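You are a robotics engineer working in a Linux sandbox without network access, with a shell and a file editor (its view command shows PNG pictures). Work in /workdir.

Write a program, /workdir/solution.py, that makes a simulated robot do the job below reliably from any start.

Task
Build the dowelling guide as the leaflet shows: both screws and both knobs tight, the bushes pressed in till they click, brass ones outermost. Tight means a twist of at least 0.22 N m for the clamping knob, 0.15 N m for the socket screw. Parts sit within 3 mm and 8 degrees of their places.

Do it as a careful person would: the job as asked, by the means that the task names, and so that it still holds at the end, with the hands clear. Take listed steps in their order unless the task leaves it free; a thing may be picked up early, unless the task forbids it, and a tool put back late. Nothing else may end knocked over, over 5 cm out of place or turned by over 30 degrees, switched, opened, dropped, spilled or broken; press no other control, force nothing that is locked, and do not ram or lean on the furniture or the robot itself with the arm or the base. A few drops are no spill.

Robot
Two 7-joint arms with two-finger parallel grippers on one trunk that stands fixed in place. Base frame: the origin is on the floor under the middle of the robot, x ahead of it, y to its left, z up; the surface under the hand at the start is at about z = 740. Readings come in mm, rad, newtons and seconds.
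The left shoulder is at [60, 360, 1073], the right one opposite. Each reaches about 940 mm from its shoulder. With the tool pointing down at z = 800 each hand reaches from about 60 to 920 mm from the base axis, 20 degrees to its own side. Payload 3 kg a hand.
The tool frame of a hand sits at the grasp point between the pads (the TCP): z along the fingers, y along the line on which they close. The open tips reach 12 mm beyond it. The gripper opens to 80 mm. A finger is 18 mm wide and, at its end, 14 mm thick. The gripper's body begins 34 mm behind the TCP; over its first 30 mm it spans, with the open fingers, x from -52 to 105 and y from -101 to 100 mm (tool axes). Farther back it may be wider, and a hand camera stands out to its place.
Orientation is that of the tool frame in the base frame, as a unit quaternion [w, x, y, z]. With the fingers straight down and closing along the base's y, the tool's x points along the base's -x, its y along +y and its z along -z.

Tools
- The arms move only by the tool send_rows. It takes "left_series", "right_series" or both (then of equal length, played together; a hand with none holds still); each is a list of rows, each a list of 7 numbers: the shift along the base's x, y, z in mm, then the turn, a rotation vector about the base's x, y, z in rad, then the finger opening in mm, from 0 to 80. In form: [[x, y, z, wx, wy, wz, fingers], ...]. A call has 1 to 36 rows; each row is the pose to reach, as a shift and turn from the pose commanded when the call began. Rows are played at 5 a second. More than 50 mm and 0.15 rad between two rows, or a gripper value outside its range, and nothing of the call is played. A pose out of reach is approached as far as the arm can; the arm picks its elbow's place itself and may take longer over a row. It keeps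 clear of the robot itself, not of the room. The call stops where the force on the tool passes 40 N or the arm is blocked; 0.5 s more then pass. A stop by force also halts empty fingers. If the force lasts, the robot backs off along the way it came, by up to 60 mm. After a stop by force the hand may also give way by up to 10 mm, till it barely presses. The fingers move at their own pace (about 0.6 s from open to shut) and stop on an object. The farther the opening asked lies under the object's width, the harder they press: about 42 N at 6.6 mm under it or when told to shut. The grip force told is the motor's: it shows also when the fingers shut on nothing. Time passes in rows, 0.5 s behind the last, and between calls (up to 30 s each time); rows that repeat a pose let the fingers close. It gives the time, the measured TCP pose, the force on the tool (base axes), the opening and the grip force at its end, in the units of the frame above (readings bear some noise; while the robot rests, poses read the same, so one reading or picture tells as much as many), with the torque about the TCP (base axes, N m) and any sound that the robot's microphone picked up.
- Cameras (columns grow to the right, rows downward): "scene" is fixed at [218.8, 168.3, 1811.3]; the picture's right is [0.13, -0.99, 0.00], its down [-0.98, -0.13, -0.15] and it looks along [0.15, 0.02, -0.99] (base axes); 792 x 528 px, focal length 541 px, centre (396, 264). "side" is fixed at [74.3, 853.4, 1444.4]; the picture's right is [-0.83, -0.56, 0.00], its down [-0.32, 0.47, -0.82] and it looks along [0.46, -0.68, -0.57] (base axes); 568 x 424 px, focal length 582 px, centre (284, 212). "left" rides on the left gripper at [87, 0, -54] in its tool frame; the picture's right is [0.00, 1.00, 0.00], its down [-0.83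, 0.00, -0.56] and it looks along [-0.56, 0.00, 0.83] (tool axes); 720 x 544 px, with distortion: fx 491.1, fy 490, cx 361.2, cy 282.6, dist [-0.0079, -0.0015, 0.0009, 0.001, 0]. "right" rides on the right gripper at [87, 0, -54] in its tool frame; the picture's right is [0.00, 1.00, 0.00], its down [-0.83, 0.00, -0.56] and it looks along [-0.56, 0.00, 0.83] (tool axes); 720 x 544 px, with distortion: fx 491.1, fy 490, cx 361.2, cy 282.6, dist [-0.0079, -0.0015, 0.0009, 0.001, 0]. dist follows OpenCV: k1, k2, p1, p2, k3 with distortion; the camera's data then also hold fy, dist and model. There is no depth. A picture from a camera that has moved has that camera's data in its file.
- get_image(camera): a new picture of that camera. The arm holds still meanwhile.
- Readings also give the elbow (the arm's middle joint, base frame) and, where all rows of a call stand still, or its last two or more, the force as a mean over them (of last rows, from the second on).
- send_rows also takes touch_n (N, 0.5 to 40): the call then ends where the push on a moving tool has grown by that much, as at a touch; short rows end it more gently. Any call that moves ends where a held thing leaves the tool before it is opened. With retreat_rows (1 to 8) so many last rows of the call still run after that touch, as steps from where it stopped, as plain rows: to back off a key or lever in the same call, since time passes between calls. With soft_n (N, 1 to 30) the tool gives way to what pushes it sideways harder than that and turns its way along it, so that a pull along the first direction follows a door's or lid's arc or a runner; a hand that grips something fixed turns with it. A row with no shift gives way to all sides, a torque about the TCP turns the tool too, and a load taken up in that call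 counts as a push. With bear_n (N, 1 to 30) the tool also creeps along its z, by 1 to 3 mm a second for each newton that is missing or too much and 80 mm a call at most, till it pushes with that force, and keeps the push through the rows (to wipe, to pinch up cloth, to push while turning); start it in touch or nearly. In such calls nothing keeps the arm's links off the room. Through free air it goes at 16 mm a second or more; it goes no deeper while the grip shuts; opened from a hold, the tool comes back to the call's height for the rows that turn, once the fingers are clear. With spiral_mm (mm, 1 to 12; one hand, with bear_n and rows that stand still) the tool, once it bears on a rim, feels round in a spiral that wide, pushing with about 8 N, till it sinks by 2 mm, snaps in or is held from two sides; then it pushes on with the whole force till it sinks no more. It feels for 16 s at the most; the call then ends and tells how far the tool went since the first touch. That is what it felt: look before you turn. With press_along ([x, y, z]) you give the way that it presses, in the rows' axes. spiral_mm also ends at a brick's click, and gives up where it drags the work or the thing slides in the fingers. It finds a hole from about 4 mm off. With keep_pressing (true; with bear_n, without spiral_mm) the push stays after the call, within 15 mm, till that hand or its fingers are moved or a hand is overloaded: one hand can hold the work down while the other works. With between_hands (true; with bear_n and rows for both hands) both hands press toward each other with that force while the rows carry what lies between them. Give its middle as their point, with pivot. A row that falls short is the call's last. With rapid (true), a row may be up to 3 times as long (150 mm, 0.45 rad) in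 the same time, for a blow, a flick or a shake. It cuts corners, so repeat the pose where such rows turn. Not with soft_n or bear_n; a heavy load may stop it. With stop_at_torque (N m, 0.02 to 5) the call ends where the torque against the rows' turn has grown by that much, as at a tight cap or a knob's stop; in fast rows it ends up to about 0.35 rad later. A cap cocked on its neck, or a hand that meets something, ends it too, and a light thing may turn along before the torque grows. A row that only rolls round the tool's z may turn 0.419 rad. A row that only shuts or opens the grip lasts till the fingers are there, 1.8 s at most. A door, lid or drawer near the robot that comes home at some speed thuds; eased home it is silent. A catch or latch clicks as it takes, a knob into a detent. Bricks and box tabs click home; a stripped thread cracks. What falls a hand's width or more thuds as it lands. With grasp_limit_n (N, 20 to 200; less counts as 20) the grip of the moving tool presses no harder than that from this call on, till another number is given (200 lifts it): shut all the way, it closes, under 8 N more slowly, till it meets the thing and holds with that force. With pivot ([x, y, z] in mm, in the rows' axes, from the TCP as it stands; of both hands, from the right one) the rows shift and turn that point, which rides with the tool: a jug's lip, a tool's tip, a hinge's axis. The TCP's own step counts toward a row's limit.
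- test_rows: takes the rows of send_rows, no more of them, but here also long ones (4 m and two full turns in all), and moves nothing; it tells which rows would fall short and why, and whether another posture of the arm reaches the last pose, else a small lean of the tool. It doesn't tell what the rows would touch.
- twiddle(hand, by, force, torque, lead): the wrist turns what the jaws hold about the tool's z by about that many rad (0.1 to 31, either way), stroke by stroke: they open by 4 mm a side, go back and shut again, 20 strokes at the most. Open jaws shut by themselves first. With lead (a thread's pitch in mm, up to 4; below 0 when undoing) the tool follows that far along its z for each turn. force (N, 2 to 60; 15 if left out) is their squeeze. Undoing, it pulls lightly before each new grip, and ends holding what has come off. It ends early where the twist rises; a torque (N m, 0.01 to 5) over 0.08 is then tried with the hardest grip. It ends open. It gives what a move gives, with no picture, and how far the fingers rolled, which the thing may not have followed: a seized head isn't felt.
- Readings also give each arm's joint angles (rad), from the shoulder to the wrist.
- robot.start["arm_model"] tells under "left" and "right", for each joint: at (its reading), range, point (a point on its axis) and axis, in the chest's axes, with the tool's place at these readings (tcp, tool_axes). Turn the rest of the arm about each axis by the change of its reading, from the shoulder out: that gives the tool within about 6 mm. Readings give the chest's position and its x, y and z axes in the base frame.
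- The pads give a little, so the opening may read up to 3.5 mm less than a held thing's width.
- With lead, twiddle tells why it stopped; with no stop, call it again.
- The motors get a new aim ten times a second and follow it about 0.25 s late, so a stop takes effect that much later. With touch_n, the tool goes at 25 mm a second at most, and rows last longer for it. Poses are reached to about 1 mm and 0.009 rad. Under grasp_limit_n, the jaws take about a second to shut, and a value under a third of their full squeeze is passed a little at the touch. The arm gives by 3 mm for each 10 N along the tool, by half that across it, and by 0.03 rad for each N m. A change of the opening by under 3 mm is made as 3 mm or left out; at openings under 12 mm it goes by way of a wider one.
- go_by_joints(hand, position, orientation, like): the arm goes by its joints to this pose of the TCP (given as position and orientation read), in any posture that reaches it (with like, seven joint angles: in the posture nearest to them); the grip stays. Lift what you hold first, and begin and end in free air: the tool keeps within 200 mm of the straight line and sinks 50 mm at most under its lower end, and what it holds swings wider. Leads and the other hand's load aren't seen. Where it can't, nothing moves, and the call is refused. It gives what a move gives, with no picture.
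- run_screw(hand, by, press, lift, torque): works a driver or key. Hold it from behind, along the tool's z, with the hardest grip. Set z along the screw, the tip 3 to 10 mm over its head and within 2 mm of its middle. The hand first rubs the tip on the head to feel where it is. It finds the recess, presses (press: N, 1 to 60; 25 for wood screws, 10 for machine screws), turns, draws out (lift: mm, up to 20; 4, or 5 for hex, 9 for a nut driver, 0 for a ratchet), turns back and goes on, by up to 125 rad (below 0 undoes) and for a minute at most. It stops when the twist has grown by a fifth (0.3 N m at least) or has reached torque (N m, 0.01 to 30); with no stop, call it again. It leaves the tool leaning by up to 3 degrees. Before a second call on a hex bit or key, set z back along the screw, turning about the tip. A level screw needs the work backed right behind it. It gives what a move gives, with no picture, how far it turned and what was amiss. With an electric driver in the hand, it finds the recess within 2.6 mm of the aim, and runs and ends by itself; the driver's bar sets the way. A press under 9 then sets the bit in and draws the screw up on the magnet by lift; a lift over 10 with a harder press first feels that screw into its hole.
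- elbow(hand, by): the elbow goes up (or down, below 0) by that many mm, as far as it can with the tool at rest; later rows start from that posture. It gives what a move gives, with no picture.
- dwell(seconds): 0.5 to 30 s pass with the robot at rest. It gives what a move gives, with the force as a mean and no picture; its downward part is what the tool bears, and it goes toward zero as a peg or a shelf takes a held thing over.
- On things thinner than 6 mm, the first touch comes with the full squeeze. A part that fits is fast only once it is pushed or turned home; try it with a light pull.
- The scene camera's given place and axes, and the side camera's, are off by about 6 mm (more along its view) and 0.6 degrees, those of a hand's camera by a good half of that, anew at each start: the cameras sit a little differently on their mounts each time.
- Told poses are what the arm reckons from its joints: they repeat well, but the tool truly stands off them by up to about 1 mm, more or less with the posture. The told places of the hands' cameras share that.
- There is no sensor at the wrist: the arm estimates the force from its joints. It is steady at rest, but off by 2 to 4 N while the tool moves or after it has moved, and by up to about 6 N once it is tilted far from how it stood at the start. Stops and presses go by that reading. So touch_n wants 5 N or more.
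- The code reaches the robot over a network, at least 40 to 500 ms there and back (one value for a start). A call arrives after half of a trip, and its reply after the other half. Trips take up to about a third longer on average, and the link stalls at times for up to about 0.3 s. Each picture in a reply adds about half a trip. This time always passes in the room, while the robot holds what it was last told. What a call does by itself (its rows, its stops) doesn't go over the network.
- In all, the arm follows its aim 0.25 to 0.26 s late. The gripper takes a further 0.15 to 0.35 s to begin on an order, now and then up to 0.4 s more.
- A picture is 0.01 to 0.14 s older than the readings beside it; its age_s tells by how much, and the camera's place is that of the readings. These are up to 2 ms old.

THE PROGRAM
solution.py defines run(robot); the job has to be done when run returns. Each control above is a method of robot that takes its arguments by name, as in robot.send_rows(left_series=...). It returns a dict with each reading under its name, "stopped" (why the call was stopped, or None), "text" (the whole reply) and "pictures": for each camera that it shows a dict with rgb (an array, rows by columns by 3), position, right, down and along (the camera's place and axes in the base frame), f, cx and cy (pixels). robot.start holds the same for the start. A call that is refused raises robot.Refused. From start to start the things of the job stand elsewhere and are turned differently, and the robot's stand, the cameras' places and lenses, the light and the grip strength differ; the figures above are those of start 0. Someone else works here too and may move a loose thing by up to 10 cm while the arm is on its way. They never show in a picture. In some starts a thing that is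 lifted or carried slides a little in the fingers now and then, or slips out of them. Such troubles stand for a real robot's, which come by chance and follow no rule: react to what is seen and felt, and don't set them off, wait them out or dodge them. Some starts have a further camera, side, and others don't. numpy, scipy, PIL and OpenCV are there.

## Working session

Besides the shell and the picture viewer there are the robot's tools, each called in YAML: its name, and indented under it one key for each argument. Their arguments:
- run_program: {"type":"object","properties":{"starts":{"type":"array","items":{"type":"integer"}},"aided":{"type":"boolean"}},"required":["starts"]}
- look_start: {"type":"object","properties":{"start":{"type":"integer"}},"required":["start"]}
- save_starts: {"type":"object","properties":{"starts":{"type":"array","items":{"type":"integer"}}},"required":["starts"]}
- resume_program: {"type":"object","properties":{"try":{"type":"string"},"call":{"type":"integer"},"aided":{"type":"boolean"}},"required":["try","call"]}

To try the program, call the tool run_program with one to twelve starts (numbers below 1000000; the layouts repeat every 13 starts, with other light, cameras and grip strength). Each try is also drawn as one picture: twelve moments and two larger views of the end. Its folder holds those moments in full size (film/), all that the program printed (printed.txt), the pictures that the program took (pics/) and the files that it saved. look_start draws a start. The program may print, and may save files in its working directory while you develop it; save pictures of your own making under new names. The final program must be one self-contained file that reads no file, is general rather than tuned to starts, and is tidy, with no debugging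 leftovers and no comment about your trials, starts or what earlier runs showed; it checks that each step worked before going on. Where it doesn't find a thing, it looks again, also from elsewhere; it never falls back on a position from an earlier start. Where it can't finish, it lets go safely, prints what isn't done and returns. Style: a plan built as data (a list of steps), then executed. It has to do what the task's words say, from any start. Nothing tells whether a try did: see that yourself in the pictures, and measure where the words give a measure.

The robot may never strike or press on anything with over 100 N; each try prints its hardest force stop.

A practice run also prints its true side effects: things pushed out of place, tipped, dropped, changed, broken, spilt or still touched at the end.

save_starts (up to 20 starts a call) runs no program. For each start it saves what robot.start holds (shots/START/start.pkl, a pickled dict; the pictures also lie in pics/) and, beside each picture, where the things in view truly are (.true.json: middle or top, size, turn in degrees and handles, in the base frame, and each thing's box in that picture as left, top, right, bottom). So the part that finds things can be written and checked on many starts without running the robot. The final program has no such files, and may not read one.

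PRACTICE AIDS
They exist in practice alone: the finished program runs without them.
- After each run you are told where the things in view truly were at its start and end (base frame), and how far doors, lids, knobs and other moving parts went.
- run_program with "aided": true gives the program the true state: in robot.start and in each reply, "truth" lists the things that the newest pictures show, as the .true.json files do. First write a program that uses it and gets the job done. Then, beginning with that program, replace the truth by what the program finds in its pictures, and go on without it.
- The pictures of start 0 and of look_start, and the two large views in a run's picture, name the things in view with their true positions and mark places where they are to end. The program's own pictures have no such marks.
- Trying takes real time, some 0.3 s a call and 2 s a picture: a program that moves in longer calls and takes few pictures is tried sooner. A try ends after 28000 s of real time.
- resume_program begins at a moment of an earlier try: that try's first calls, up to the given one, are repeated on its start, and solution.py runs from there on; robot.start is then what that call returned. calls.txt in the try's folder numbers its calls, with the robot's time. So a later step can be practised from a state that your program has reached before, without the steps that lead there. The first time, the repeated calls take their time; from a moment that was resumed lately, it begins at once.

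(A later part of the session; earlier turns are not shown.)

```bash
cd /workdir; ls; wc -l src/*.py dev.py; cat scratch/mk.sh; cat src/a_geom.py src/b_view.py src/c_shape.py
```

```text
__pycache__
pics
runs
scratch
shots
solution.py
src
start0
   89 src/a_geom.py
  125 src/b_view.py
  114 src/c_shape.py
   70 src/d_fit.py
  129 src/e_kinds.py
  150 src/f_world.py
  170 src/g_find.py
  128 src/h_hand.py
  229 src/i_grasp.py
  413 src/j_cell.py
  209 src/k_steps.py
 1826 total
#!/bin/bash
# usage: mk.sh ['python line']   (development build)
cd /workdir; cat src/*.py scratch/dev.py > solution.py; echo -e "$1" >> solution.py; python3 -m py_compile solution.py
from dataclasses import dataclass, replace
from functools import cache

import cv2
import numpy as np
from scipy import ndimage
from scipy.spatial.transform import Rotation

X, Y, Z = np.eye(3)


# ---------------------------------------------------------------- geometry

def unit(v):
    v = np.asarray(v, float)
    return v / np.maximum(np.linalg.norm(v, axis=-1, keepdims=True), 1e-9)


def rot(vector):
    return cv2.Rodrigues(np.asarray(vector, float))[0]


def rotvec(matrix):
    return Rotation.from_matrix(matrix).as_rotvec()


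def turn(axis, degrees):
    return rot(unit(axis) * np.radians(degrees))


def angle(a, b):
    """Degrees between two directions."""
    return float(np.degrees(np.arccos(np.clip(unit(a) @ unit(b), -1, 1))))


def swing(a, b):
    """The shortest rotation that takes direction a to direction b."""
    axis = np.cross(a, b)
    if np.linalg.norm(axis) < 1e-6:
        axis = np.cross(a, X if abs(unit(a)[0]) < 0.9 else Y)
    return turn(axis, angle(a, b))


def heading(v):
    return float(np.degrees(np.arctan2(v[1], v[0])))


def wrap(degrees, period=360.0):
    return (degrees + period / 2) % period - period / 2


def lattice(*ticks):
    return np.stack(np.meshgrid(*ticks, indexing="ij"), -1)


class Pose:
    """A rigid placement: rotation R, then shift p (mm)."""

    def __init__(self, p=(0, 0, 0), R=None):
        self.p = np.array(p, float)
        self.R = np.eye(3) if R is None else np.array(R, float)

    def __call__(self, points):
        return np.asarray(points, float) @ self.R.T + self.p

    def __matmul__(self, other):
        return Pose(self(other.p), self.R @ other.R)

    def inv(self):
        return Pose(-self.R.T @ self.p, self.R.T)

    def shifted(self, shift):
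        return Pose(self.p + shift, self.R)

    def turned(self, R, about=None):
        about = self.p if about is None else np.asarray(about, float)
        return Pose(about + R @ (self.p - about), R @ self.R)

    @property
    def axis(self):
        return self.R[:, 2]

    @property
    def tilt(self):
        return angle(self.axis, Z)

    @property
    def yaw(self):
        return heading(self.R[:, 0])


# ---------------------------------------------------------------- pictures

CAMERA = Pose((87, 0, -54), np.column_stack([Y, (-0.8272, 0, -0.5619), (-0.5619, 0, 0.8272)]))   # in the tool frame


def box_corners(x, y, z):
    return np.array([(a, b, c) for a in x for b in y for c in z], float)


def sampled(image, pixels):
    grid = np.asarray(pixels, np.float32).reshape(len(pixels), -1, 2)
    found = cv2.remap(image, grid[..., 0], grid[..., 1], cv2.INTER_LINEAR, borderMode=cv2.BORDER_REPLICATE)
    return found.reshape(*pixels.shape[:-1], *image.shape[2:]).astype(np.float32)


class View:
    """A hand camera's picture. The hand's bias and its camera's mount (shift and rotation in the camera's
    axes) correct the told place; its white is the colour that the work board has in this camera."""

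    def __init__(self, picture, hand):
        self.rgb, self.opening, self.white = np.asarray(picture["rgb"]), hand.width, hand.white
        self.height, self.width = self.rgb.shape[:2]
        self.focal = np.array([picture["f"], picture.get("fy", picture["f"])], float)
        self.centre = np.array([picture["cx"], picture["cy"]], float)
        self.dist = np.array(picture.get("dist", np.zeros(5)), float)
        u, _, vt = np.linalg.svd(np.column_stack([picture[k] for k in ("right", "down", "along")]))
        self.told = Pose(picture["position"] + hand.bias, u @ vt)
        self.tool = self.told @ CAMERA.inv()
        self.remount(hand.mount)
        coarse = np.log(cv2.blur(self.rgb[..., 1], (8, 8))[::16, ::16] + np.float32(6))
        self.light = np.maximum(ndimage.percentile_filter(coarse, 75, 11), np.percentile(coarse, 75) - 0.4)

    def remount(self, mount):
        self.mount = np.array(mount, float)
        self.pose = self.told @ Pose(mount[:3], rot(mount[3:]))
        self.fingers = np.zeros((self.height, self.width), np.uint8)
        for side in (1, -1):
            inner = side * (self.opening / 2 - 0.5)
            corners = np.vstack([box_corners((-11, 11), (inner, inner + side * 18), (13,)),
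                                 box_corners((-13, 14), (inner, inner + side * 36), (-30,))])
            cv2.fillConvexPoly(self.fingers, cv2.convexHull(self.project(self.tool(corners)).astype(np.int32)), 1)

    def depth(self, points):
        return (np.asarray(points, float) - self.pose.p) @ self.pose.axis

    def project(self, points):
        local = (np.asarray(points, float) - self.pose.p) @ self.pose.R
        x, y = (local[..., k] / np.maximum(local[..., 2], 1.0) for k in (0, 1))
        k1, k2, p1, p2, k3 = self.dist
        r2 = np.minimum(x * x + y * y, 2.0)
        radial = 1 + r2 * (k1 + r2 * (k2 + r2 * k3))
        bent = np.stack([x * radial + 2 * p1 * x * y + p2 * (r2 + 2 * x * x),
                         y * radial + 2 * p2 * x * y + p1 * (r2 + 2 * y * y)], -1)
        return bent * self.focal + self.centre

    def rays(self, pixels):
        flat = (np.asarray(pixels, float).reshape(-1, 1, 2) - self.centre) / self.focal
        flat = cv2.undistortPoints(flat, np.eye(3), self.dist).reshape(-1, 2)
        return unit(np.column_stack([flat, np.ones(len(flat))]) @ self.pose.R.T)

    def on_level(self, pixels, z):
        """Where the pixels' rays meet the level z."""
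        rays = self.rays(pixels)
        return self.pose.p + rays * ((z - self.pose.p[2]) / rays[:, 2:])

    def sees(self, points, margin=4):
        """Which points lie in the picture and not behind a finger."""
        pixels = self.project(points)
        inside = ((pixels >= margin) & (pixels < (self.width - margin, self.height - margin))).all(-1)
        column, row = (np.clip(pixels[..., k], 0, size - 1).astype(int) for k, size in enumerate((self.width, self.height)))
        between = np.abs((points - self.tool.p) @ self.tool.R[:, 1]) < self.opening / 2 - 0.5
        return inside & (between | (self.fingers[row, column] == 0))

    def colours(self, pixels):
        return sampled(self.rgb, pixels)

    def tints(self, points):
        """At these points, as logarithms: redness and yellowness against the board's, brightness against that around."""
        pixels = self.project(points)
        red, green, blue = np.moveaxis(np.log(self.colours(pixels) + 6), -1, 0)
        return np.stack([red - green - self.white[0], green - blue - self.white[1], green - sampled(self.light, pixels / 16)], -1)

    def edges_near(self, pixels, normals, reach):
        """Along each normal: the offset (px) and the contrast of the clearest edge, nearer ones preferred."""
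        steps = np.arange(-reach - 2, reach + 2.1, 0.5)
        along = normals[:, ::-1] * (1, -1)
        line = pixels[:, None] + normals[:, None] * steps[:, None]
        profile = sum((self.colours(line + k * along[:, None]) / 255) ** 1.5 for k in (-1.2, 0, 1.2)) / 3
        profile = (profile[:, :-2] + profile[:, 1:-1] + profile[:, 2:]) / 3
        slope = np.linalg.norm(profile[:, 4:] - profile[:, :-4], axis=2)
        level = np.log(profile + 0.04)
        contrast = np.linalg.norm(level[:, 5:-1] - level[:, 1:-5], axis=2)
        contrast *= (slope[:, 1:-1] >= slope[:, :-2]) & (slope[:, 1:-1] > slope[:, 2:])
        steps = steps[4:-4]
        merit = np.sqrt(contrast) * np.exp(-0.5 * (steps / (0.8 * reach)) ** 2)
        rows, best = np.arange(len(pixels)), merit.argmax(1)
        before, top, after = (slope[rows, best + k] for k in range(3))
        fine = 0.25 * (before - after) / np.minimum(before - 2 * top + after, -1e-6)
        return steps[best] + np.clip(fine, -0.25, 0.25), contrast[rows, best]


class EdgeMap:
    """How clear an edge of each direction is round a point of a view, smeared by about 2 mm."""
    DIRECTIONS = 8

    def __init__(self, view, centre, radius):
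        scale = view.focal[0] / view.depth(centre)
        self.size = 2 * int(1.5 * radius * scale) + 1
        self.corner = np.round(view.project(centre)) - self.size // 2
        pixels = lattice(np.arange(self.size), np.arange(self.size))[..., ::-1] + self.corner
        level = cv2.GaussianBlur(np.log((view.colours(pixels) / 255) ** 1.5 + 0.04), (0, 0), 0.8)
        dx, dy = (cv2.Sobel(level, cv2.CV_32F, *order, scale=0.3) for order in ((1, 0), (0, 1)))
        turns = np.arange(self.DIRECTIONS) * np.pi / self.DIRECTIONS
        across = [np.linalg.norm(float(np.cos(a)) * dx + float(np.sin(a)) * dy, axis=2) for a in turns]
        smear = np.ones((2 * round(0.7 * scale) + 1,) * 2)
        layers = [np.clip((across[k] - 1.5 * across[k - self.DIRECTIONS // 2]) / 0.3, 0, 1) for k in range(len(turns))]
        self.clarity = np.ravel([cv2.GaussianBlur(cv2.dilate(layer, smear), (0, 0), 0.7 * scale) for layer in layers])

    def total(self, pixels, normals, shifts):
        """The sum over the edge points, for each shift (px) of them all."""
        direction = np.round(np.arctan2(normals[:, 1], normals[:, 0]) * self.DIRECTIONS / np.pi) % self.DIRECTIONS
        first = (direction * self.size ** 2 + np.round(pixels - self.corner) @ (1, self.size)).astype(int)
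        return self.clarity.take(first[:, None] + (np.round(shifts) @ (1, self.size)).astype(int), mode="clip").sum(0)


# ---------------------------------------------------------------- shapes

def circle(radius, x=0.0, y=0.0, lobes=0.0):
    a = np.linspace(0, 2 * np.pi, 72, endpoint=False)
    radius = radius + lobes * np.cos(6 * a)
    return np.column_stack([x + radius * np.cos(a), y + radius * np.sin(a)])


def oblong(length, width, x=0.0, y=0.0):
    return np.array([[1, 1], [-1, 1], [-1, -1], [1, -1]]) * (length / 2, width / 2) + (x, y)


class Prism:
    """An outline (counter-clockwise) with holes, drawn out from level low to level high, its rims rounded."""
    CELL = 0.25

    def __init__(self, outline, low, high, holes=(), rounding=0.0):
        self.outline, self.low, self.high, self.holes, self.rounding = outline, low, high, holes, rounding
        self.corner = outline.min(0) - 1
        self.mask = np.zeros(np.ceil((outline.max(0) + 1 - self.corner) / self.CELL).astype(int)[::-1], np.uint8)
        for value, ring in [(1, outline)] + [(0, hole) for hole in holes]:
            cv2.fillPoly(self.mask, [np.round((ring - self.corner) / self.CELL).astype(np.int32)], value)

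    def contains(self, points):
        inside = (points[..., 2] > self.low) & (points[..., 2] < self.high)
        cell = np.round((points[inside][:, :2] - self.corner) / self.CELL).astype(int)
        ix, iy = (np.clip(cell[:, k], 0, self.mask.shape[1 - k] - 1) for k in (0, 1))
        inside[inside] = self.mask[iy, ix] > 0
        return inside

    def rims(self, spacing):
        """Points on the upper and lower rims: place, tangent, the normals of the two faces that meet there,
        the rounding, and whether the rim is a hole's."""
        for ring, is_hole in [(self.outline, False)] + [(hole[::-1], True) for hole in self.holes]:
            closed = np.vstack([ring, ring[:1]])
            run = np.r_[0, np.cumsum(np.linalg.norm(np.diff(closed, axis=0), axis=1))]
            count = max(16, int(run[-1] / spacing))
            at = (np.arange(count) + 0.5) * run[-1] / count
            xy = np.column_stack([np.interp(at, run, closed[:, k]) for k in (0, 1)])
            tangent = np.pad(unit(np.diff(closed, axis=0))[np.searchsorted(run, at) - 1], ((0, 0), (0, 1)))
            for level, up in ((self.high, 1), (self.low, -1)):
                yield (np.column_stack([xy, np.full(count, level)]), tangent, np.cross(tangent, Z),
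                       np.tile(up * Z, (count, 1)), np.full(count, self.rounding), np.full(count, is_hole))

    def uprights(self, eye, spacing):
        """Points on the upright lines that show from eye: outlines against the background, and corners."""
        sides = np.roll(self.outline, -1, 0) - self.outline
        offset = eye[:2] - self.outline
        facing = sides[:, 1] * offset[:, 0] - sides[:, 0] * offset[:, 1] > 0
        before = np.roll(facing, 1)
        corners = self.outline[facing | before if len(sides) == 4 else facing != before]
        count = max(1, int((self.high - self.low) / spacing))
        levels = self.low + (np.arange(count) + 0.5) * (self.high - self.low) / count
        return np.column_stack([np.repeat(corners, count, 0), np.tile(levels, len(corners))])

    def skin(self, spacing):
        """Points all over the surface, the holes left closed."""
        ring = np.vstack([rim[0] for rim in self.rims(spacing) if not rim[5][0] and rim[3][0, 2] > 0])[:, :2]
        face = lattice(*(np.arange(a, b, spacing) for a, b in zip(self.outline.min(0), self.outline.max(0))))
        filled = Prism(self.outline, -1, 1).contains(np.pad(face, ((0, 0), (0, 0), (0, 1))))
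        levels = np.linspace(self.low, self.high, 2 + int((self.high - self.low) / spacing))
        layers = [(ring, level) for level in levels] + [(face[filled], self.low), (face[filled], self.high)]
        return np.vstack([np.column_stack([xy, np.full(len(xy), level)]) for xy, level in layers])


class Shape:
    """A solid made of prisms, which can tell the edges that show from a viewpoint."""
    MARCH = np.array([0.8, 1.3, 2, 3, 4, 5.5, 7, 9, 11, 13.5, 16, 19, 22, 26, 30, 35, 41, 48, 56, 65, 75, 86])

    def __init__(self, spacing, *prisms):
        self.prisms, self.spacing = prisms, spacing
        rims = [np.concatenate(column) for column in zip(*(rim for prism in prisms for rim in prism.rims(spacing)))]
        point, _, side, cap = rims[:4]
        covered = self.contains(point - 0.4 * side + 0.4 * cap)
        flush = self.contains(point + 0.4 * side - 0.4 * cap) | covered & ~self.contains(point + 0.4 * side + 0.4 * cap)
        rims[4] = rims[4] * ~covered
        self.rims = [column[~flush] for column in rims]
        self.skin = np.vstack([prism.skin(1.4) for prism in prisms]).astype(np.float32)
        self.sample = np.random.default_rng(0).permutation(self.skin)[:400].astype(float)
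        self.middle = self.skin[:, 2].max() / 2 * Z
        self.radius = float(np.linalg.norm(self.skin - self.middle, axis=1).max())

    def contains(self, points):
        return np.any([prism.contains(points) for prism in self.prisms], axis=0)

    def hides(self, points, eye):
        return self.contains(points[:, None] + unit(eye - points)[:, None] * self.MARCH[:, None]).any(1)

    def screens(self, points, eye):
        """Like hides, for points of other things."""
        sight = unit(eye - points)
        nearest = ((self.middle - points) * sight).sum(1)
        close = np.linalg.norm(points + nearest[:, None] * sight - self.middle, axis=1) < self.radius
        runs = nearest[close, None] + np.arange(-self.radius, self.radius, 1.8)
        close[close] = (self.contains(points[close, None] + sight[close, None] * runs[..., None]) & (runs > 1.5)).any(1)
        return close

    def edges(self, eye):
        """Points on the edges that show from eye, and their tangents."""
        point, tangent, side, cap, rounding, hole = self.rims
        sight = unit(eye - point)
        cap_shows, side_shows = (sight * cap).sum(1) > 0.05, (sight * side).sum(1) > 0.05
        crease = cap_shows & side_shows
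        keep = (cap_shows | side_shows & ~hole) & ~(crease & (rounding > 2))
        keep[keep] = ~self.hides((point + 0.3 * side + 0.3 * cap)[keep], eye)
        grazed = unit(np.cross(tangent, sight))
        grazed *= np.sign((grazed * (side + cap)).sum(1, keepdims=True))
        point = point + rounding[:, None] * (np.where(crease[:, None], unit(side + cap), grazed) - side - cap)
        upright = np.vstack([prism.uprights(eye, self.spacing) for prism in self.prisms])
        aside = 0.45 * unit(np.cross(eye - upright, Z))
        upright = upright[~(self.hides(upright + aside, eye) & self.hides(upright - aside, eye))]
        return np.vstack([point[keep], upright]), np.vstack([tangent[keep], np.tile(Z, (len(upright), 1))])wc: dev.py: No such file or directory
```

```bash
cd /workdir; cat src/d_fit.py src/e_kinds.py src/f_world.py
```

```text
# ---------------------------------------------------------------- fitting shapes to pictures

def shown(points, view, others):
    """Which points the view shows, past the other things."""
    keep = view.sees(points)
    for other in others:
        local = other.pose.inv()
        keep[keep] = ~other.shape.screens(local(points[keep]), local(view.pose.p))
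    return keep


def outline(shape, pose, view, others=()):
    """The shape's edge points that the view shows: their places, pixels and normals in the picture."""
    points, tangents = shape.edges(pose.inv()(view.pose.p))
    points, tangents = pose(points), tangents @ pose.R.T
    pixels = view.project(points)
    ahead = view.project(points + tangents) - pixels
    keep = shown(points, view, others) & (np.linalg.norm(ahead, axis=1) * view.depth(points) > 0.25 * view.focal[0])
    return points[keep], pixels[keep], unit(ahead[keep])[:, ::-1] * (1, -1)


def fit(shape, pose, views, slack, reaches=(4, 3, 2, 2), others=(), axes=np.eye(3), calibrate=False):
    """Draw the shape onto the pictures' edges. `slack` tells how far the pose may be off: mm along and degrees
    about the given axes. With `calibrate`, the mount of the views' camera is fitted as well."""
    start = pose
    stiffness = 1 / np.r_[slack[:3], np.radians(slack[3:]), [4] * 3, [0.01] * 3] ** 2
    for reach in reaches:
        middle = pose(shape.middle)
        rows, offsets, weights = [np.zeros((0, 12))], [[]], [[]]
        for view in views:
            points, pixels, normals = outline(shape, pose, view, others)
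            if len(points) < 8:
                continue
            offset, contrast = view.edges_near(pixels, normals, reach)
            local = (points - view.pose.p) @ view.pose.R
            slope = normals * view.focal / local[:, 2:]
            slope = np.column_stack([slope, -(slope * local[:, :2]).sum(1) / local[:, 2]])
            pull = slope @ view.pose.R.T
            rows.append(np.hstack([pull @ axes, np.cross(points - middle, pull) @ axes, -slope, -np.cross(local, slope)]))
            offsets.append(offset)
            weights.append(np.minimum(contrast / 0.3, 1) ** 2 * min(1, 60 / len(points)))
        size = 12 if calibrate else 6
        rows, offsets, weights = np.vstack(rows)[:, :size], np.concatenate(offsets), np.concatenate(weights)
        moved = np.r_[(middle - start(shape.middle)) @ axes, rotvec(pose.R @ start.R.T) @ axes, views[0].mount]
        step = np.zeros(size)
        for scale in (reach, reach / 2, reach / 4, reach / 5):
            trusted = rows.T * weights / (1 + ((offsets - rows @ step) / scale) ** 2)
            step = np.linalg.solve(trusted @ rows + np.diag(stiffness[:size]),
                                   trusted @ offsets - (stiffness * moved)[:size])
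        pose = pose.turned(rot(axes @ step[3:6]), middle).shifted(axes @ step[:3])
        if calibrate:
            for view in views:
                view.remount(moved[6:] + step[6:])
    return pose


def agreement(shape, pose, views, others=()):
    """The share of the shape's edges that the pictures bear out, from 0 to 1. Edges of all directions count alike."""
    marks, counts = np.zeros(4), np.full(4, 1e-3)
    for view in views:
        points, pixels, normals = outline(shape, pose, view, others)
        if len(points) >= 8:
            tolerance = max(1.0, 0.25 * view.focal[0] / view.depth(points).mean())
            offset, contrast = view.edges_near(pixels, normals, 2 * tolerance)
            direction = np.round(np.arctan2(normals[:, 1], normals[:, 0]) * 4 / np.pi).astype(int) % 4
            marks += np.bincount(direction, np.minimum(contrast / 0.3, 1) * np.exp(-0.5 * (offset / tolerance) ** 2), 4)
            counts += np.bincount(direction, minlength=4)
    return float(np.average((marks / counts) ** 0.5, weights=np.minimum(counts, counts.sum() / 10)) ** 2)


# ---------------------------------------------------------------- the things of the job

TABLE = 740.0


@dataclass(frozen=True)
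class Paint:
    """A colour as View.tints tells it."""
    red: float
    yellow: float
    spread: float
    darkest: float = -9.0
    brightest: float = 9.0

    def match(self, tints):
        off = np.hypot(tints[..., 0] - self.red, 0.6 * (tints[..., 1] - self.yellow)) / self.spread
        within = np.minimum(tints[..., 2] - self.darkest, self.brightest - tints[..., 2])
        return np.exp(-0.5 * off ** 2) * np.clip(0.5 + within / 0.5, 0, 1)


@dataclass(frozen=True)
class Spot:
    """What gives a thing away from above: a patch of its colour at a height over the ground, maybe only as a bump."""
    width: float
    length: float
    height: float = 10
    bump: bool = False


@dataclass(frozen=True)
class Grip:
    """A stretch from level low to level high that is `width` wide between two faces `span` long (0: it is round).
    The jaws may close from any of the sides (degrees about the thing's axis), or along the axis if there are
    none, and at any of the slides along the thing's length."""
    width: float
    low: float
    high: float
    sides: tuple = tuple(range(0, 360, 15))
    span: float = 0.0
    slides: tuple = (0,)


@dataclass(frozen=True, eq=False)
class Kind:
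    """A shape stands on its origin, its long side along y. `clarity` is the share of its edges that pictures
    usually show. It looks the same after `period` degrees (0: it is round) and, if it `flips`, upside down.
    On level ground it rests at one of the tilts; if it `tumbles`, it may lean on an edge at any."""
    name: str
    shape: Shape
    clarity: float
    paint: Paint
    spots: list
    count: int = 1
    period: float = 180
    flips: bool = False
    tilts: tuple = (0,)
    tumbles: bool = False
    grips: tuple = ()

    @property
    def all_tilts(self):
        return np.arange(0, 91 if self.flips else 181, 15) if self.tumbles else self.tilts

    def likenesses(self):
        """The turns that leave it looking the same."""
        ends = [Pose()] + [Pose(2 * self.shape.middle, turn(Y, 180))] * self.flips
        return [Pose(R=turn(Z, spin)) @ end for end in ends for spin in np.arange(0, 360, self.period or 15)]


PLY, BIRCH, WOOD = Paint(0, 0, 0.035), Paint(0, 0, 0.08, -0.9), Paint(0.115, 0.105, 0.045)
METAL, CHROME = Paint(-0.07, -0.19, 0.05, -0.9), Paint(-0.07, -0.18, 0.055, -1.2)
CHARCOAL, BLACK = Paint(-0.07, -0.19, 0.08, -1.9, -0.55), Paint(-0.01, -0.07, 0.14, brightest=-0.85)
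BLUE, RED, YELLOW = Paint(-0.82, -0.81, 0.3), Paint(0.7, 0.18, 0.2), Paint(0.16, 0.7, 0.17)


def bush(name, bore, paint):
    shape = Shape(1.5, Prism(circle(7), 0, 10, [circle(bore)], 0.8), Prism(circle(9.9), 10, 19.8, [circle(bore)], 0.8))
    return Kind(name, shape, 0.76, paint, [Spot(20, 20, 16)], count=2, period=0, tilts=(0, 180), tumbles=True,
                grips=(Grip(19.8, 10.5, 19.3), Grip(14, 0.5, 9.5)))


BOARD = Kind("work board", Shape(8, Prism(oblong(370, 500), 0, 3), Prism(oblong(330, 490), 3, 12)),
             0.8, PLY, [Spot(330, 490)])
BASE = Kind("base", Shape(3, Prism(oblong(92, 216), 0, 23, [circle(4.2, 28, y) for y in (-46, 46)]),
                          Prism(oblong(92, 216), 23, 26, [oblong(23, 141, 28)]),
                          *(Prism(circle(4, -20, y), 26, 72, rounding=1) for y in (-86, 86))),
            0.78, WOOD, [Spot(92, 216, 24)], period=360)
STAND = Kind("stand", Shape(3, Prism(oblong(48, 168), 0, 22, [circle(4.4, 0, -68.5), circle(4.4, 0, -23.5), circle(3.7, 0, 65)])),
             0.75, WOOD, [Spot(48, 168, 24)], period=360)
REST = Kind("washer rest", Shape(3, Prism(oblong(32, 100), 0, 4), Prism(oblong(12, 100), 4, 14)),
            0.65, WOOD, [Spot(32, 100)])
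PLATE = Kind("guide plate", Shape(3, Prism(oblong(40, 208), 0, 10, [circle(7.1, 0, y) for y in (-54, -18, 18, 54)]
                                           + [circle(4.3, 0, y) for y in (-86, 86)])),
             0.85, BLUE, [Spot(40, 208)], grips=(Grip(40, 0, 10, (0, 180), 20, (0, -36, 36)),))
BAR = Kind("stop bar", Shape(3, Prism(oblong(22, 140), 0, 18, [circle(4.4, 0, y) for y in (-46, 46)], 0.4)),
           0.7, METAL, [Spot(22, 140, 16)], flips=True, tilts=(0, 90),
           grips=(Grip(22, 0, 18, (0, 180), 20, tuple(range(-60, 61, 15))),))
KEY = Kind("hex key", Shape(2, Prism(circle(3.2), 0, 96), Prism(oblong(16, 56), 96, 112, rounding=4)),
           0.58, RED, [Spot(16, 56, 90), Spot(16, 56)], tilts=(0, 87), grips=(Grip(16, 100, 108, (0, 180), 20), Grip(6.4, 55, 90)))
KNOB = Kind("knob", Shape(2, Prism(circle(9.1), 0, 13, [circle(4)], 0.5), Prism(circle(17.7, lobes=2.95), 13, 26, (), 1.5)),
            0.78, CHARCOAL, [Spot(36, 36, 24)], count=2, period=60, tilts=(0, 180), tumbles=True,
            grips=(Grip(37.6, 14, 25, tuple(range(30, 360, 60)), 18), Grip(18.2, 0.5, 12.5)))
SCREW = Kind("socket screw", Shape(1.5, Prism(circle(4), 0, 24, (), 2.1), Prism(circle(6.5), 24, 32, [circle(3.2)], 0.5)),
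             0.7, BLACK, [Spot(10, 32, 6)], count=2, period=0, tilts=(84,), tumbles=True,
             grips=(Grip(13, 24.5, 31.5), Grip(8, 1, 23), Grip(32, 0, 32, (), 7)))
WASHER = Kind("washer", Shape(1.5, Prism(circle(12), 0, 2, [circle(4.4)], 0.3)),
              0.82, METAL, [Spot(24, 24, 3)], count=2, period=0, flips=True, tumbles=True, grips=(Grip(24, 0, 2),))
SPACER = Kind("spacer", Shape(2, Prism(oblong(30, 30), 0, 22, [circle(4.4)], 0.3)),
              0.86, BIRCH, [Spot(33, 33, 22, bump=True)], count=2, period=90, flips=True, tumbles=True,
              grips=(Grip(30, 0, 22, (0, 90, 180, 270), 30),))
BRASS, STEEL = bush("brass bush", 4, YELLOW), bush("steel bush", 5, CHROME)
KINDS = (BOARD, BASE, STAND, REST, PLATE, BAR, KEY, KNOB, BRASS, WASHER, STEEL, SCREW, SPACER)


@dataclass(eq=False)
class Thing:
    kind: Kind
    pose: Pose
    seated: bool = False

    @property
    def shape(self):
        return self.kind.shape

    @property
    def middle(self):
        return self.pose(self.shape.middle)


# ---------------------------------------------------------------- the work place

SCAN_FOCAL = 420.0  # px, of the pictures as redrawn for stereo


class Relief:
    """The height of everything on the table, in cells of 1 mm."""
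    CORNER, SIZE = np.array([60, -620]), (860, 1240)

    def __init__(self, heights=None):
        self.heights = np.full(self.SIZE, TABLE, np.float32) if heights is None else heights.copy()
        self.swollen = {0: self.heights}

    @classmethod
    def cells(cls, points):
        return tuple(np.clip(points[..., k] - cls.CORNER[k] + 0.5, 0, cls.SIZE[k] - 1).astype(np.intp) for k in (0, 1))

    @classmethod
    def ground_plan(cls, step=1):
        return lattice(np.arange(0, cls.SIZE[0], step), np.arange(0, cls.SIZE[1], step)) + cls.CORNER.astype(float)

    def add(self, points):
        np.maximum.at(self.heights, self.cells(points), points[:, 2].astype(np.float32))

    def at(self, points, margin=1):
        """The greatest height within the margin of each point."""
        if margin not in self.swollen:
            self.swollen[margin] = cv2.dilate(self.heights, disc(margin))
        return self.swollen[margin][self.cells(points)]

    def gap(self, points, margin):
        return (points[..., 2] - self.at(points, margin)).min(-1)


def disc(radius):
    offsets = np.arange(-int(radius + 0.5), int(radius + 0.5) + 1)
    return (np.linalg.norm(lattice(offsets, offsets), axis=2) <= radius + 0.5).astype(np.uint8)


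def stereo(a, b):
    """Points on the surfaces that two views, side by side, both show."""
    right = unit(b.pose.p - a.pose.p)
    if right @ a.pose.R[:, 0] < 0:
        return stereo(b, a)
    down = unit(np.cross(a.pose.axis, right))
    pixels = lattice(np.arange(a.width), np.arange(a.width))[..., ::-1]
    rays = (pixels - a.width / 2) / SCAN_FOCAL @ (right, down) + np.cross(right, down)
    least, span, textures, seen = 24, 96, [], []
    for view in (a, b):
        points = view.pose.p + 400 * rays
        level = np.log(view.colours(view.project(points)) + 12)
        level = np.pad(level - cv2.GaussianBlur(level, (0, 0), 6), ((0, 0), (least + span, 0), (0, 0)))
        textures.append(np.clip(128 + 400 * level, 0, 255).astype(np.uint8))
        seen.append(view.sees(points, 2))
    matcher = cv2.StereoSGBM_create(least, span, 5, P1=600, P2=2400, disp12MaxDiff=1, uniquenessRatio=12,
                                    speckleWindowSize=120, speckleRange=1, mode=cv2.STEREO_SGBM_MODE_SGBM_3WAY)
    parallax = matcher.compute(*textures)[:, least + span:] / 16
    column = np.round(pixels[..., 0] - parallax).astype(int)
    good = (parallax > least + 1) & seen[0] & (column >= 0) & seen[1][pixels[..., 1], np.clip(column, 0, a.width - 1)]
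    return a.pose.p + rays[good] * (SCAN_FOCAL * np.linalg.norm(b.pose.p - a.pose.p) / parallax[good, None])


def consensus(clouds):
    """The heights on which most of the clouds of points agree, specks left out."""
    layers = np.full((len(clouds), Relief.SIZE[0] // 2, Relief.SIZE[1] // 2), np.nan, np.float32)
    for layer, points in zip(layers, clouds):
        points = points[(points[:, 2] > TABLE - 12) & (points[:, 2] < TABLE + 330)]
        np.fmax.at(layer, tuple(cell // 2 for cell in Relief.cells(points)), points[:, 2].astype(np.float32))
    middle = np.maximum(np.isfinite(layers).sum(0) - 1, 0) // 2
    heights = np.nan_to_num(np.take_along_axis(np.sort(layers, 0), middle[None], 0)[0], nan=TABLE)
    return cv2.morphologyEx(cv2.medianBlur(heights, 3), cv2.MORPH_OPEN, disc(2)).repeat(2, 0).repeat(2, 1)


def leaning_sheets(points):
    """The heights of the flat sheets that stand leaning away from the robot, such as the leaflets."""
    plan, random, heights = Relief.ground_plan(), np.random.default_rng(0), Relief().heights
    left = points[points[:, 2] > TABLE + 50][::10]
    while len(left) > 2000:
        corners = left[random.integers(len(left), size=(400, 3))]
        normals = unit(np.cross(corners[:, 1] - corners[:, 0], corners[:, 2] - corners[:, 0]))
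        on = max((np.abs((left - p) @ n) < 3 for p, n in zip(corners[:, 0], normals) if abs(n[0]) > 0.75 and n[0] * n[2] < -0.25),
                 key=np.sum, default=np.zeros(1))
        if on.sum() < 2000:
            break
        middle, normal = left[on].mean(0), np.linalg.eigh(np.cov(left[on].T))[1][:, 0]
        density = ndimage.uniform_filter(np.bincount(Relief.cells(left[on])[1], minlength=Relief.SIZE[1]) * 1.0, 30)
        stretches = ndimage.label(density > 0.2 * density.max())[0]
        span = ndimage.binary_dilation(stretches == stretches[density.argmax()], iterations=8)
        heights = np.maximum(heights, span * np.minimum(middle[2] - (plan - middle[:2]) @ normal[:2] / normal[2], TABLE + 330))
        left = left[~span[Relief.cells(left)[1]]]
    return heights.astype(np.float32)


class World:
    """The things of the job as last seen, and the clutter round them."""

    def __init__(self):
        self.things, self.lost = [], []
        self.clutter = Relief().heights

    def all(self, kind):
        return [thing for thing in self.things if thing.kind is kind]

    def the(self, kind):
        return self.all(kind)[0]

    def loose(self, kind):
        return [thing for thing in self.all(kind) if not thing.seated]

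    def missing(self):
        return [kind for kind in KINDS if len(self.all(kind)) < kind.count]

    def beside(self, *things):
        return [other for other in self.things if other not in things and other.kind is not BOARD]

    def relief(self, *without):
        relief = Relief(self.clutter)
        for thing in self.things:
            if thing not in without:
                relief.add(thing.pose(thing.shape.skin))
        return relief

    def ground(self):
        """The relief of all that a loose part may rest on."""
        return self.relief(*(thing for thing in self.things if thing.kind.grips and not thing.seated))

    def vacant(self, kind, pose):
        points = pose(kind.shape.sample) + 2 * Z
        return all(other.shape.contains(other.pose.inv()(points)).mean() < 0.2
                   and np.linalg.norm(other.middle - pose(kind.shape.middle)) > 7 for other in self.beside())

    def lose(self, thing):
        self.things.remove(thing)
        self.lost.append(thing)

    def add(self, kind, pose):
        thing = next((thing for thing in self.lost if thing.kind is kind), Thing(kind, pose))
        self.lost = [other for other in self.lost if other is not thing]
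        self.update(thing, pose)
        self.things.append(thing)

    def update(self, thing, pose):
        """What is seated goes with the base."""
        if thing.kind is BASE:
            for rider in self.things:
                if rider.seated:
                    rider.pose = pose @ thing.pose.inv() @ rider.pose
        thing.pose = pose
```

```bash
cd /workdir; cat src/g_find.py src/h_hand.py
```

```text
# ---------------------------------------------------------------- finding things

SURE, LIKELY, DOUBTFUL = 0.8, 0.65, 0.3     # merits: to find a thing, to see a known one again, to look closer


def merit(kind, pose, views, others):
    """How well edges and colour bear out that the thing is there: about 1 if it is."""
    points, matches = pose(kind.shape.sample), []
    for view in views:
        showing = ~kind.shape.hides(kind.shape.sample, pose.inv()(view.pose.p)) & shown(points, view, others)
        if showing.any():
            matches.extend(kind.paint.match(view.tints(points[showing])))
    return agreement(kind.shape, pose, views, others) / kind.clarity * min(1, sum(matches) / (0.35 * len(matches) + 1))


def facing(views, point, most=4):
    """Some of the views that show the point, from directions as different as can be."""
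    left = sorted((view for view in views if view.sees(point[None], 20)[0]), key=lambda view: view.depth(point))
    chosen = left[:1]
    while len(chosen) < min(most, len(left)):
        chosen.append(max(left, key=lambda view: min(angle(view.pose.p - point, other.pose.p - point) for other in chosen)))
    return chosen


def attitudes(kind, tilt, yaw):
    """The ways that a thing may be turned at this tilt. A long one is known to lie at about the yaw."""
    step = min(15.0, 230 / kind.shape.radius)
    if kind.shape.radius > 40:
        yaws, spins = [yaw + flip + off for flip in (0, 180) for off in np.arange(-5, 5.1, step)], [0]
    else:
        yaws = np.linspace(0, 360, 1 + int(360 / step * np.sin(np.radians(tilt))), endpoint=False)
        spins = np.arange(0, kind.period, step) if kind.period else [0]
    return [turn(Z, yaw) @ turn(Y, tilt) @ turn(Z, spin) for yaw in yaws for spin in spins]


def likeliest(finds):
    return max(finds, key=lambda find: find[0], default=(0.0, None))


def settle(kind, pose, views, ground, others):
    """Fit a thing to the views, flat on the ground if that does about as well. Tells the merit and the pose."""
    lean = 12 if kind.tumbles else 2 if kind.grips else 0.01
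    pose = fit(kind.shape, pose, views, (3, 3, 2 if kind.grips else 0.01, lean, lean, 10), (6, 4, 3, 2), others)
    worth = merit(kind, pose, views, others)
    if kind.grips and min(pose.tilt, 180 - pose.tilt) < 12 and worth > DOUBTFUL:
        flat = pose.turned(swing(pose.axis, Z * np.sign(pose.axis[2])), pose(kind.shape.middle))
        drop = ground.gap(flat(kind.shape.sample), 1)
        if abs(drop) < 5:
            flat = fit(kind.shape, flat.shifted(-drop * Z), views, (2, 2, 0.01, 0.01, 0.01, 5), (5, 3, 2), others)
            if (flat_worth := merit(kind, flat, views, others)) > worth - 0.07:
                return flat_worth + 0.02, flat
    return worth, pose


def search(kind, place, yaw, tilts, views, ground, others):
    """The best pose, and its merit, for a thing whose spot lies within about 10 mm of the place."""
    shape = kind.shape
    views = facing(views, place)
    if len(views) < 2:
        return 0.0, None
    around = ground.at(place + np.pad(lattice(*[np.linspace(-25, 25, 7)] * 2), ((0, 0), (0, 0), (0, 1))))
    levels = np.arange(around.min(), around.max() + 1.6, 3)[:12] if kind.grips else [np.median(around)]
    if kind is KEY:
        levels = np.r_[levels, TABLE + 14]
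    shifts = lattice(np.arange(-10, 11, 2), np.arange(-10, 11, 2), np.subtract(levels, levels[0])).reshape(-1, 3)
    anchor = 104 * Z if kind is KEY else shape.middle
    maps, guesses = [EdgeMap(view, place, shape.radius + np.linalg.norm(anchor - shape.middle) + 20) for view in views], []
    for R in (R for tilt in tilts for R in attitudes(kind, tilt, yaw)):
        pose = Pose((*(place - R @ anchor)[:2], levels[0] - (shape.sample @ R[2]).min()), R)
        total, count = np.zeros(len(shifts)), 10
        for view, edges in zip(views, maps):
            _, pixels, normals = outline(shape, pose, view)
            total += edges.total(pixels, normals, view.project(pose(anchor) + shifts) - view.project(pose(anchor)))
            count += len(pixels)
        guesses.append((total.max() / count, pose.shifted(shifts[total.argmax()])))
    return likeliest(settle(kind, pose, views, ground, others) for _, pose in sorted(guesses, key=lambda guess: -guess[0])[:3])


def peaks(share, weight, width, length, most):
    """Where a map (cells of 2 mm) shows a patch of this size: how clearly, the cell, and the patch's yaw."""
    border = 4 + 0.1 * width
    ticks = np.arange(-int(np.hypot(width, length) / 4 + border), int(np.hypot(width, length) / 4 + border) + 1) * 2.0
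    yaws, responses = np.arange(0, 180, max(4, 400 // length) if length > width else 180), []
    for yaw in yaws:
        x, y = np.moveaxis(np.abs(lattice(ticks, ticks) @ turn(Z, yaw)[:2, :2]), -1, 0)
        outside = np.maximum(x - width / 2, y - length / 2) if length > width else np.hypot(x, y) - width / 2
        core, ring = outside <= 0, (outside > 2) * (outside <= 2 + border) * np.where(x < width / 2, length / width, 1)
        responses.append(cv2.filter2D(share.astype(np.float32), -1, core / core.sum() - ring / ring.sum()))
    best, found = np.max(responses, 0) * weight, []
    while len(found) < most and best.max() > 0.08:
        cell = np.unravel_index(best.argmax(), best.shape)
        found.append((best[cell], cell, yaws[np.argmax([response[cell] for response in responses])]))
        cv2.circle(best, cell[::-1], int(4 + length / 5), 0, -1)
    return found


class Survey:
    """Brings the world up to date from pairs of views that cover the work place."""

    def __init__(self, world, centre, pairs):
        self.world, self.centre, self.views = world, centre, [view for pair in pairs for view in pair]
        self.plan = Relief.ground_plan(2)
        clouds = [stereo(*pair) for pair in pairs]
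        self.scan, points = consensus(clouds), np.vstack(clouds)
        self.sheets = leaning_sheets(points[np.abs(Relief(self.scan).at(points, 0) - points[:, 2]) < 12])

    def run(self):
        """Keep what is still there, and search for the rest. Tells the doubtful finds, likeliest first."""
        world = self.world
        world.clutter = self.sheets
        for thing in list(world.things):
            if not thing.seated and merit(thing.kind, thing.pose, facing(self.views, thing.middle), world.beside(thing)) < SURE:
                world.lose(thing)
        for kind in world.missing():
            self.find(kind, False)
        doubts = [doubt for kind in world.missing() for doubt in self.find(kind, True)]
        self.mark_clutter()
        return [Thing(kind, pose) for _, kind, pose in sorted(doubts, key=lambda doubt: -doubt[0])]

    def mark_clutter(self):
        """Clutter is what the scan shows beyond the known things and the fringes that stereo gives them."""
        self.world.clutter = self.sheets
        known = self.world.relief().heights
        blobs = ndimage.label(self.scan > cv2.dilate(known, disc(6)) + 9)[0]
        real = np.unique(blobs[self.scan > cv2.dilate(known, disc(24)) + 9])
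        self.world.clutter = np.maximum(self.sheets, self.scan * np.isin(blobs, real))

    def painted(self, paint, surface, where):
        """For these cells of the surface: the share of the views that show the colour there."""
        points, total, count = np.dstack([self.plan, surface])[where], np.zeros(where.sum()), np.full(where.sum(), 0.3)
        for view in self.views:
            seen = np.flatnonzero(view.sees(points))
            for part in np.array_split(seen, 1 + len(seen) // 30000) if len(seen) else ():
                total[part] += paint.match(view.tints(points[part]))
            count[seen] += 1
        share = np.zeros(where.shape)
        share[where] = total / count
        return share

    def hints(self, kind, spot, ground, thorough):
        """Places and yaws where the thing may be: patches of its colour, and bumps that nothing explains."""
        floor, tops = ground.at(self.plan), self.world.relief().at(self.plan, 3)
        off = np.abs(self.plan - self.centre[:2])
        near = (off < (340, 420)).all(-1) & (self.sheets[::2, ::2] <= TABLE)
        weight = near * (tops < floor + 8) * np.where((off < (240, 280)).all(-1), 1, 0.6)
        bumps = np.clip((self.scan[::2, ::2] - tops - 3) / 10, 0, 1)
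        share = self.painted(kind.paint, floor + spot.height, near)
        found = peaks(share * (bumps if spot.bump else 1), weight, spot.width, spot.length, kind.count + 3)
        if thorough and kind.tumbles:
            found[1:1] = peaks(bumps * (0.3 + share), weight, 1.3 * kind.shape.radius, 1.3 * kind.shape.radius, 3)
        places = [(self.centre, 0)] * (kind is BOARD)
        for _, cell, yaw in found:
            if all(np.linalg.norm(self.plan[cell] - place[:2]) > 7 for place, _ in places):
                places.append((np.r_[self.plan[cell], floor[cell] + spot.height], yaw))
        return places

    def find(self, kind, thorough):
        """Add the things of a kind that are clearly seen. Tells the doubtful finds with their merits."""
        world, ground, doubts = self.world, self.world.ground(), []
        for place, yaw in (hint for spot in kind.spots for hint in self.hints(kind, spot, ground, thorough)):
            worth, pose = search(kind, place, yaw, kind.all_tilts if thorough else kind.tilts, self.views, ground, world.beside())
            if worth > SURE and world.vacant(kind, pose):
                world.add(kind, pose)
            elif worth > DOUBTFUL:
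                doubts.append((worth, kind, pose))
            if kind not in world.missing():
                return []
        return doubts


# ---------------------------------------------------------------- hands

DOWN = np.diag([-1.0, 1.0, -1.0])   # fingers down, camera on the robot's side
TIP, PAD, PALM = 12.0, -6.5, -34.5  # along the tool's z: the finger tips, the pads' rear edge, the gripper's body


class Trouble(Exception):
    """A step did not go as planned."""


def upright(yaw):
    return turn(Z, yaw) @ DOWN


def backed(pose, distance):
    return pose.shifted(-distance * pose.axis)


def viewpoint(target, distance, yaw, lean):
    """The tool pose from which the hand camera shows the target a little above its picture's middle."""
    R = turn(Z, yaw) @ turn(Y, lean) @ DOWN
    return Pose(target - R @ CAMERA(distance * unit([0, -0.1, 1])), R)


class Hand:
    """One arm with its gripper and camera. `load` is the thing that it holds, `grasp` its pose in the tool frame."""

    def __init__(self, robot, readings, name):
        self.robot, self.readings, self.name = robot, readings, name
        self.side = 1 if name == "left" else -1
        self.shoulder = np.add(readings["chest position"], robot.start["arm_model"][name]["point"][0])
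        self.mount, self.bias, self.white = np.zeros(6), np.zeros(3), np.array([0.11, 0.23])
        self.opening = min(self.width, 80.0)
        self.load, self.grasp, self.load_width = None, None, 0.0
        self.clicks = 0
        self.home = Pose((360, 470 * self.side, 1000), DOWN)

    @property
    def pose(self):
        w, x, y, z = self.readings[self.name + "_orientation"]
        return Pose(self.readings[self.name + "_position"] + self.bias, Rotation.from_quat([x, y, z, w]).as_matrix())

    @property
    def width(self):
        return float(self.readings[self.name + "_grip_width"])

    @property
    def twist(self):
        return float(self.readings[self.name + "_torque"][2])

    def mid_yaw(self, p):
        """The yaw at which the last joint stands in the middle of its range."""
        return heading(p - self.shoulder) - 45 * self.side

    def yaw(self, pose):
        R, middle = pose.R @ DOWN, self.mid_yaw(pose.p)
        return middle + wrap(heading((R[0, 0] + R[1, 1], R[1, 0] - R[0, 1])) - middle)

    def effort(self, pose):
        """A cost for how near the pose is to the arm's limits."""
        reach = np.linalg.norm(pose.p - 210 * pose.axis - self.shoulder)
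        wound = abs(self.yaw(pose) - self.mid_yaw(pose.p))
        return np.inf if reach > 760 or wound > 148 else 0.02 * max(0, reach - 520) + 4 * (wound / 148) ** 4

    def between(self, a, b, step):
        """Poses from a to b, turning the way that the wrist allows."""
        lean_a, lean_b = (rotvec(swing(-Z, pose.axis)) for pose in (a, b))
        yaw_a, yaw_b = self.yaw(a), self.yaw(b)
        if np.linalg.norm(rotvec(b.R @ a.R.T)) < 0.3:
            yaw_b = yaw_a + wrap(yaw_b - yaw_a)
        sweep = np.linalg.norm(lean_b - lean_a) + abs(np.radians(yaw_b - yaw_a))
        count = max(1, int(np.ceil(max(np.linalg.norm(b.p - a.p) / step, sweep / 0.135))))
        return [Pose(a.p + t * (b.p - a.p), rot(lean_a + t * (lean_b - lean_a)) @ upright(yaw_a + t * (yaw_b - yaw_a)))
                for t in np.arange(1, count + 1) / count]

    def rows(self, poses):
        now = self.pose
        return [[float(v) for v in (*(pose.p - now.p), *rotvec(pose.R @ now.R.T), self.opening)] for pose in poses]

    def call(self, control, **arguments):
        """Use a control of the robot; what the hand holds goes along."""
        reply = getattr(self.robot, control)(**arguments)
        self.readings.update(reply)
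        self.clicks += any(sound in reply["text"] for sound in ("snap", "click"))
        if self.load:
            self.load.pose = self.pose @ self.grasp
            if self.width < 0.5 * self.load_width:
                lost, self.load = self.load, None
                raise Trouble(f"the {lost.kind.name} slipped out of the {self.name} hand")
        return reply

    def play(self, poses, **options):
        """Send the poses as rows. Tells why they ended early, if they did."""
        while poses:
            reply = self.call("send_rows", **{self.name + "_series": self.rows(poses[:36])}, **options)
            poses = poses[36:]
            if reply["stopped"] or "out of reach" in reply["text"]:
                return reply["stopped"] or "out of reach"
        return None

    def go(self, *legs):
        """Move through free air. Each leg is a pose and the length of the rows towards it."""
        goal = legs[-1][0]
        for _ in range(2):
            starts = [self.pose] + [pose for pose, _ in legs]
            stop = self.play([pose for start, leg in zip(starts, legs) for pose in self.between(start, *leg)] + [goal])
            if stop:
                break
            if np.linalg.norm(self.pose.p - goal.p) < 2 and np.linalg.norm(rotvec(self.pose.R @ goal.R.T)) < 0.02:
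                return
            legs = [(goal, 8)]
        raise Trouble(f"the {self.name} hand did not get to its place: {stop or 'it stays off its aim'}")

    def feel(self, goal, force=7, step=5):
        """Move slowly to the goal, or till something pushes back twice. Tells whether something did."""
        for _ in range(2):
            if not self.play(self.between(self.pose, goal, step) + [goal], touch_n=force):
                return False
        return True

    def fingers(self, opening):
        self.opening = float(np.clip(opening, 0, 80))
        self.play([self.pose])

    def look(self):
        return View(self.robot.get_image(camera=self.name)["pictures"][self.name], self)
```

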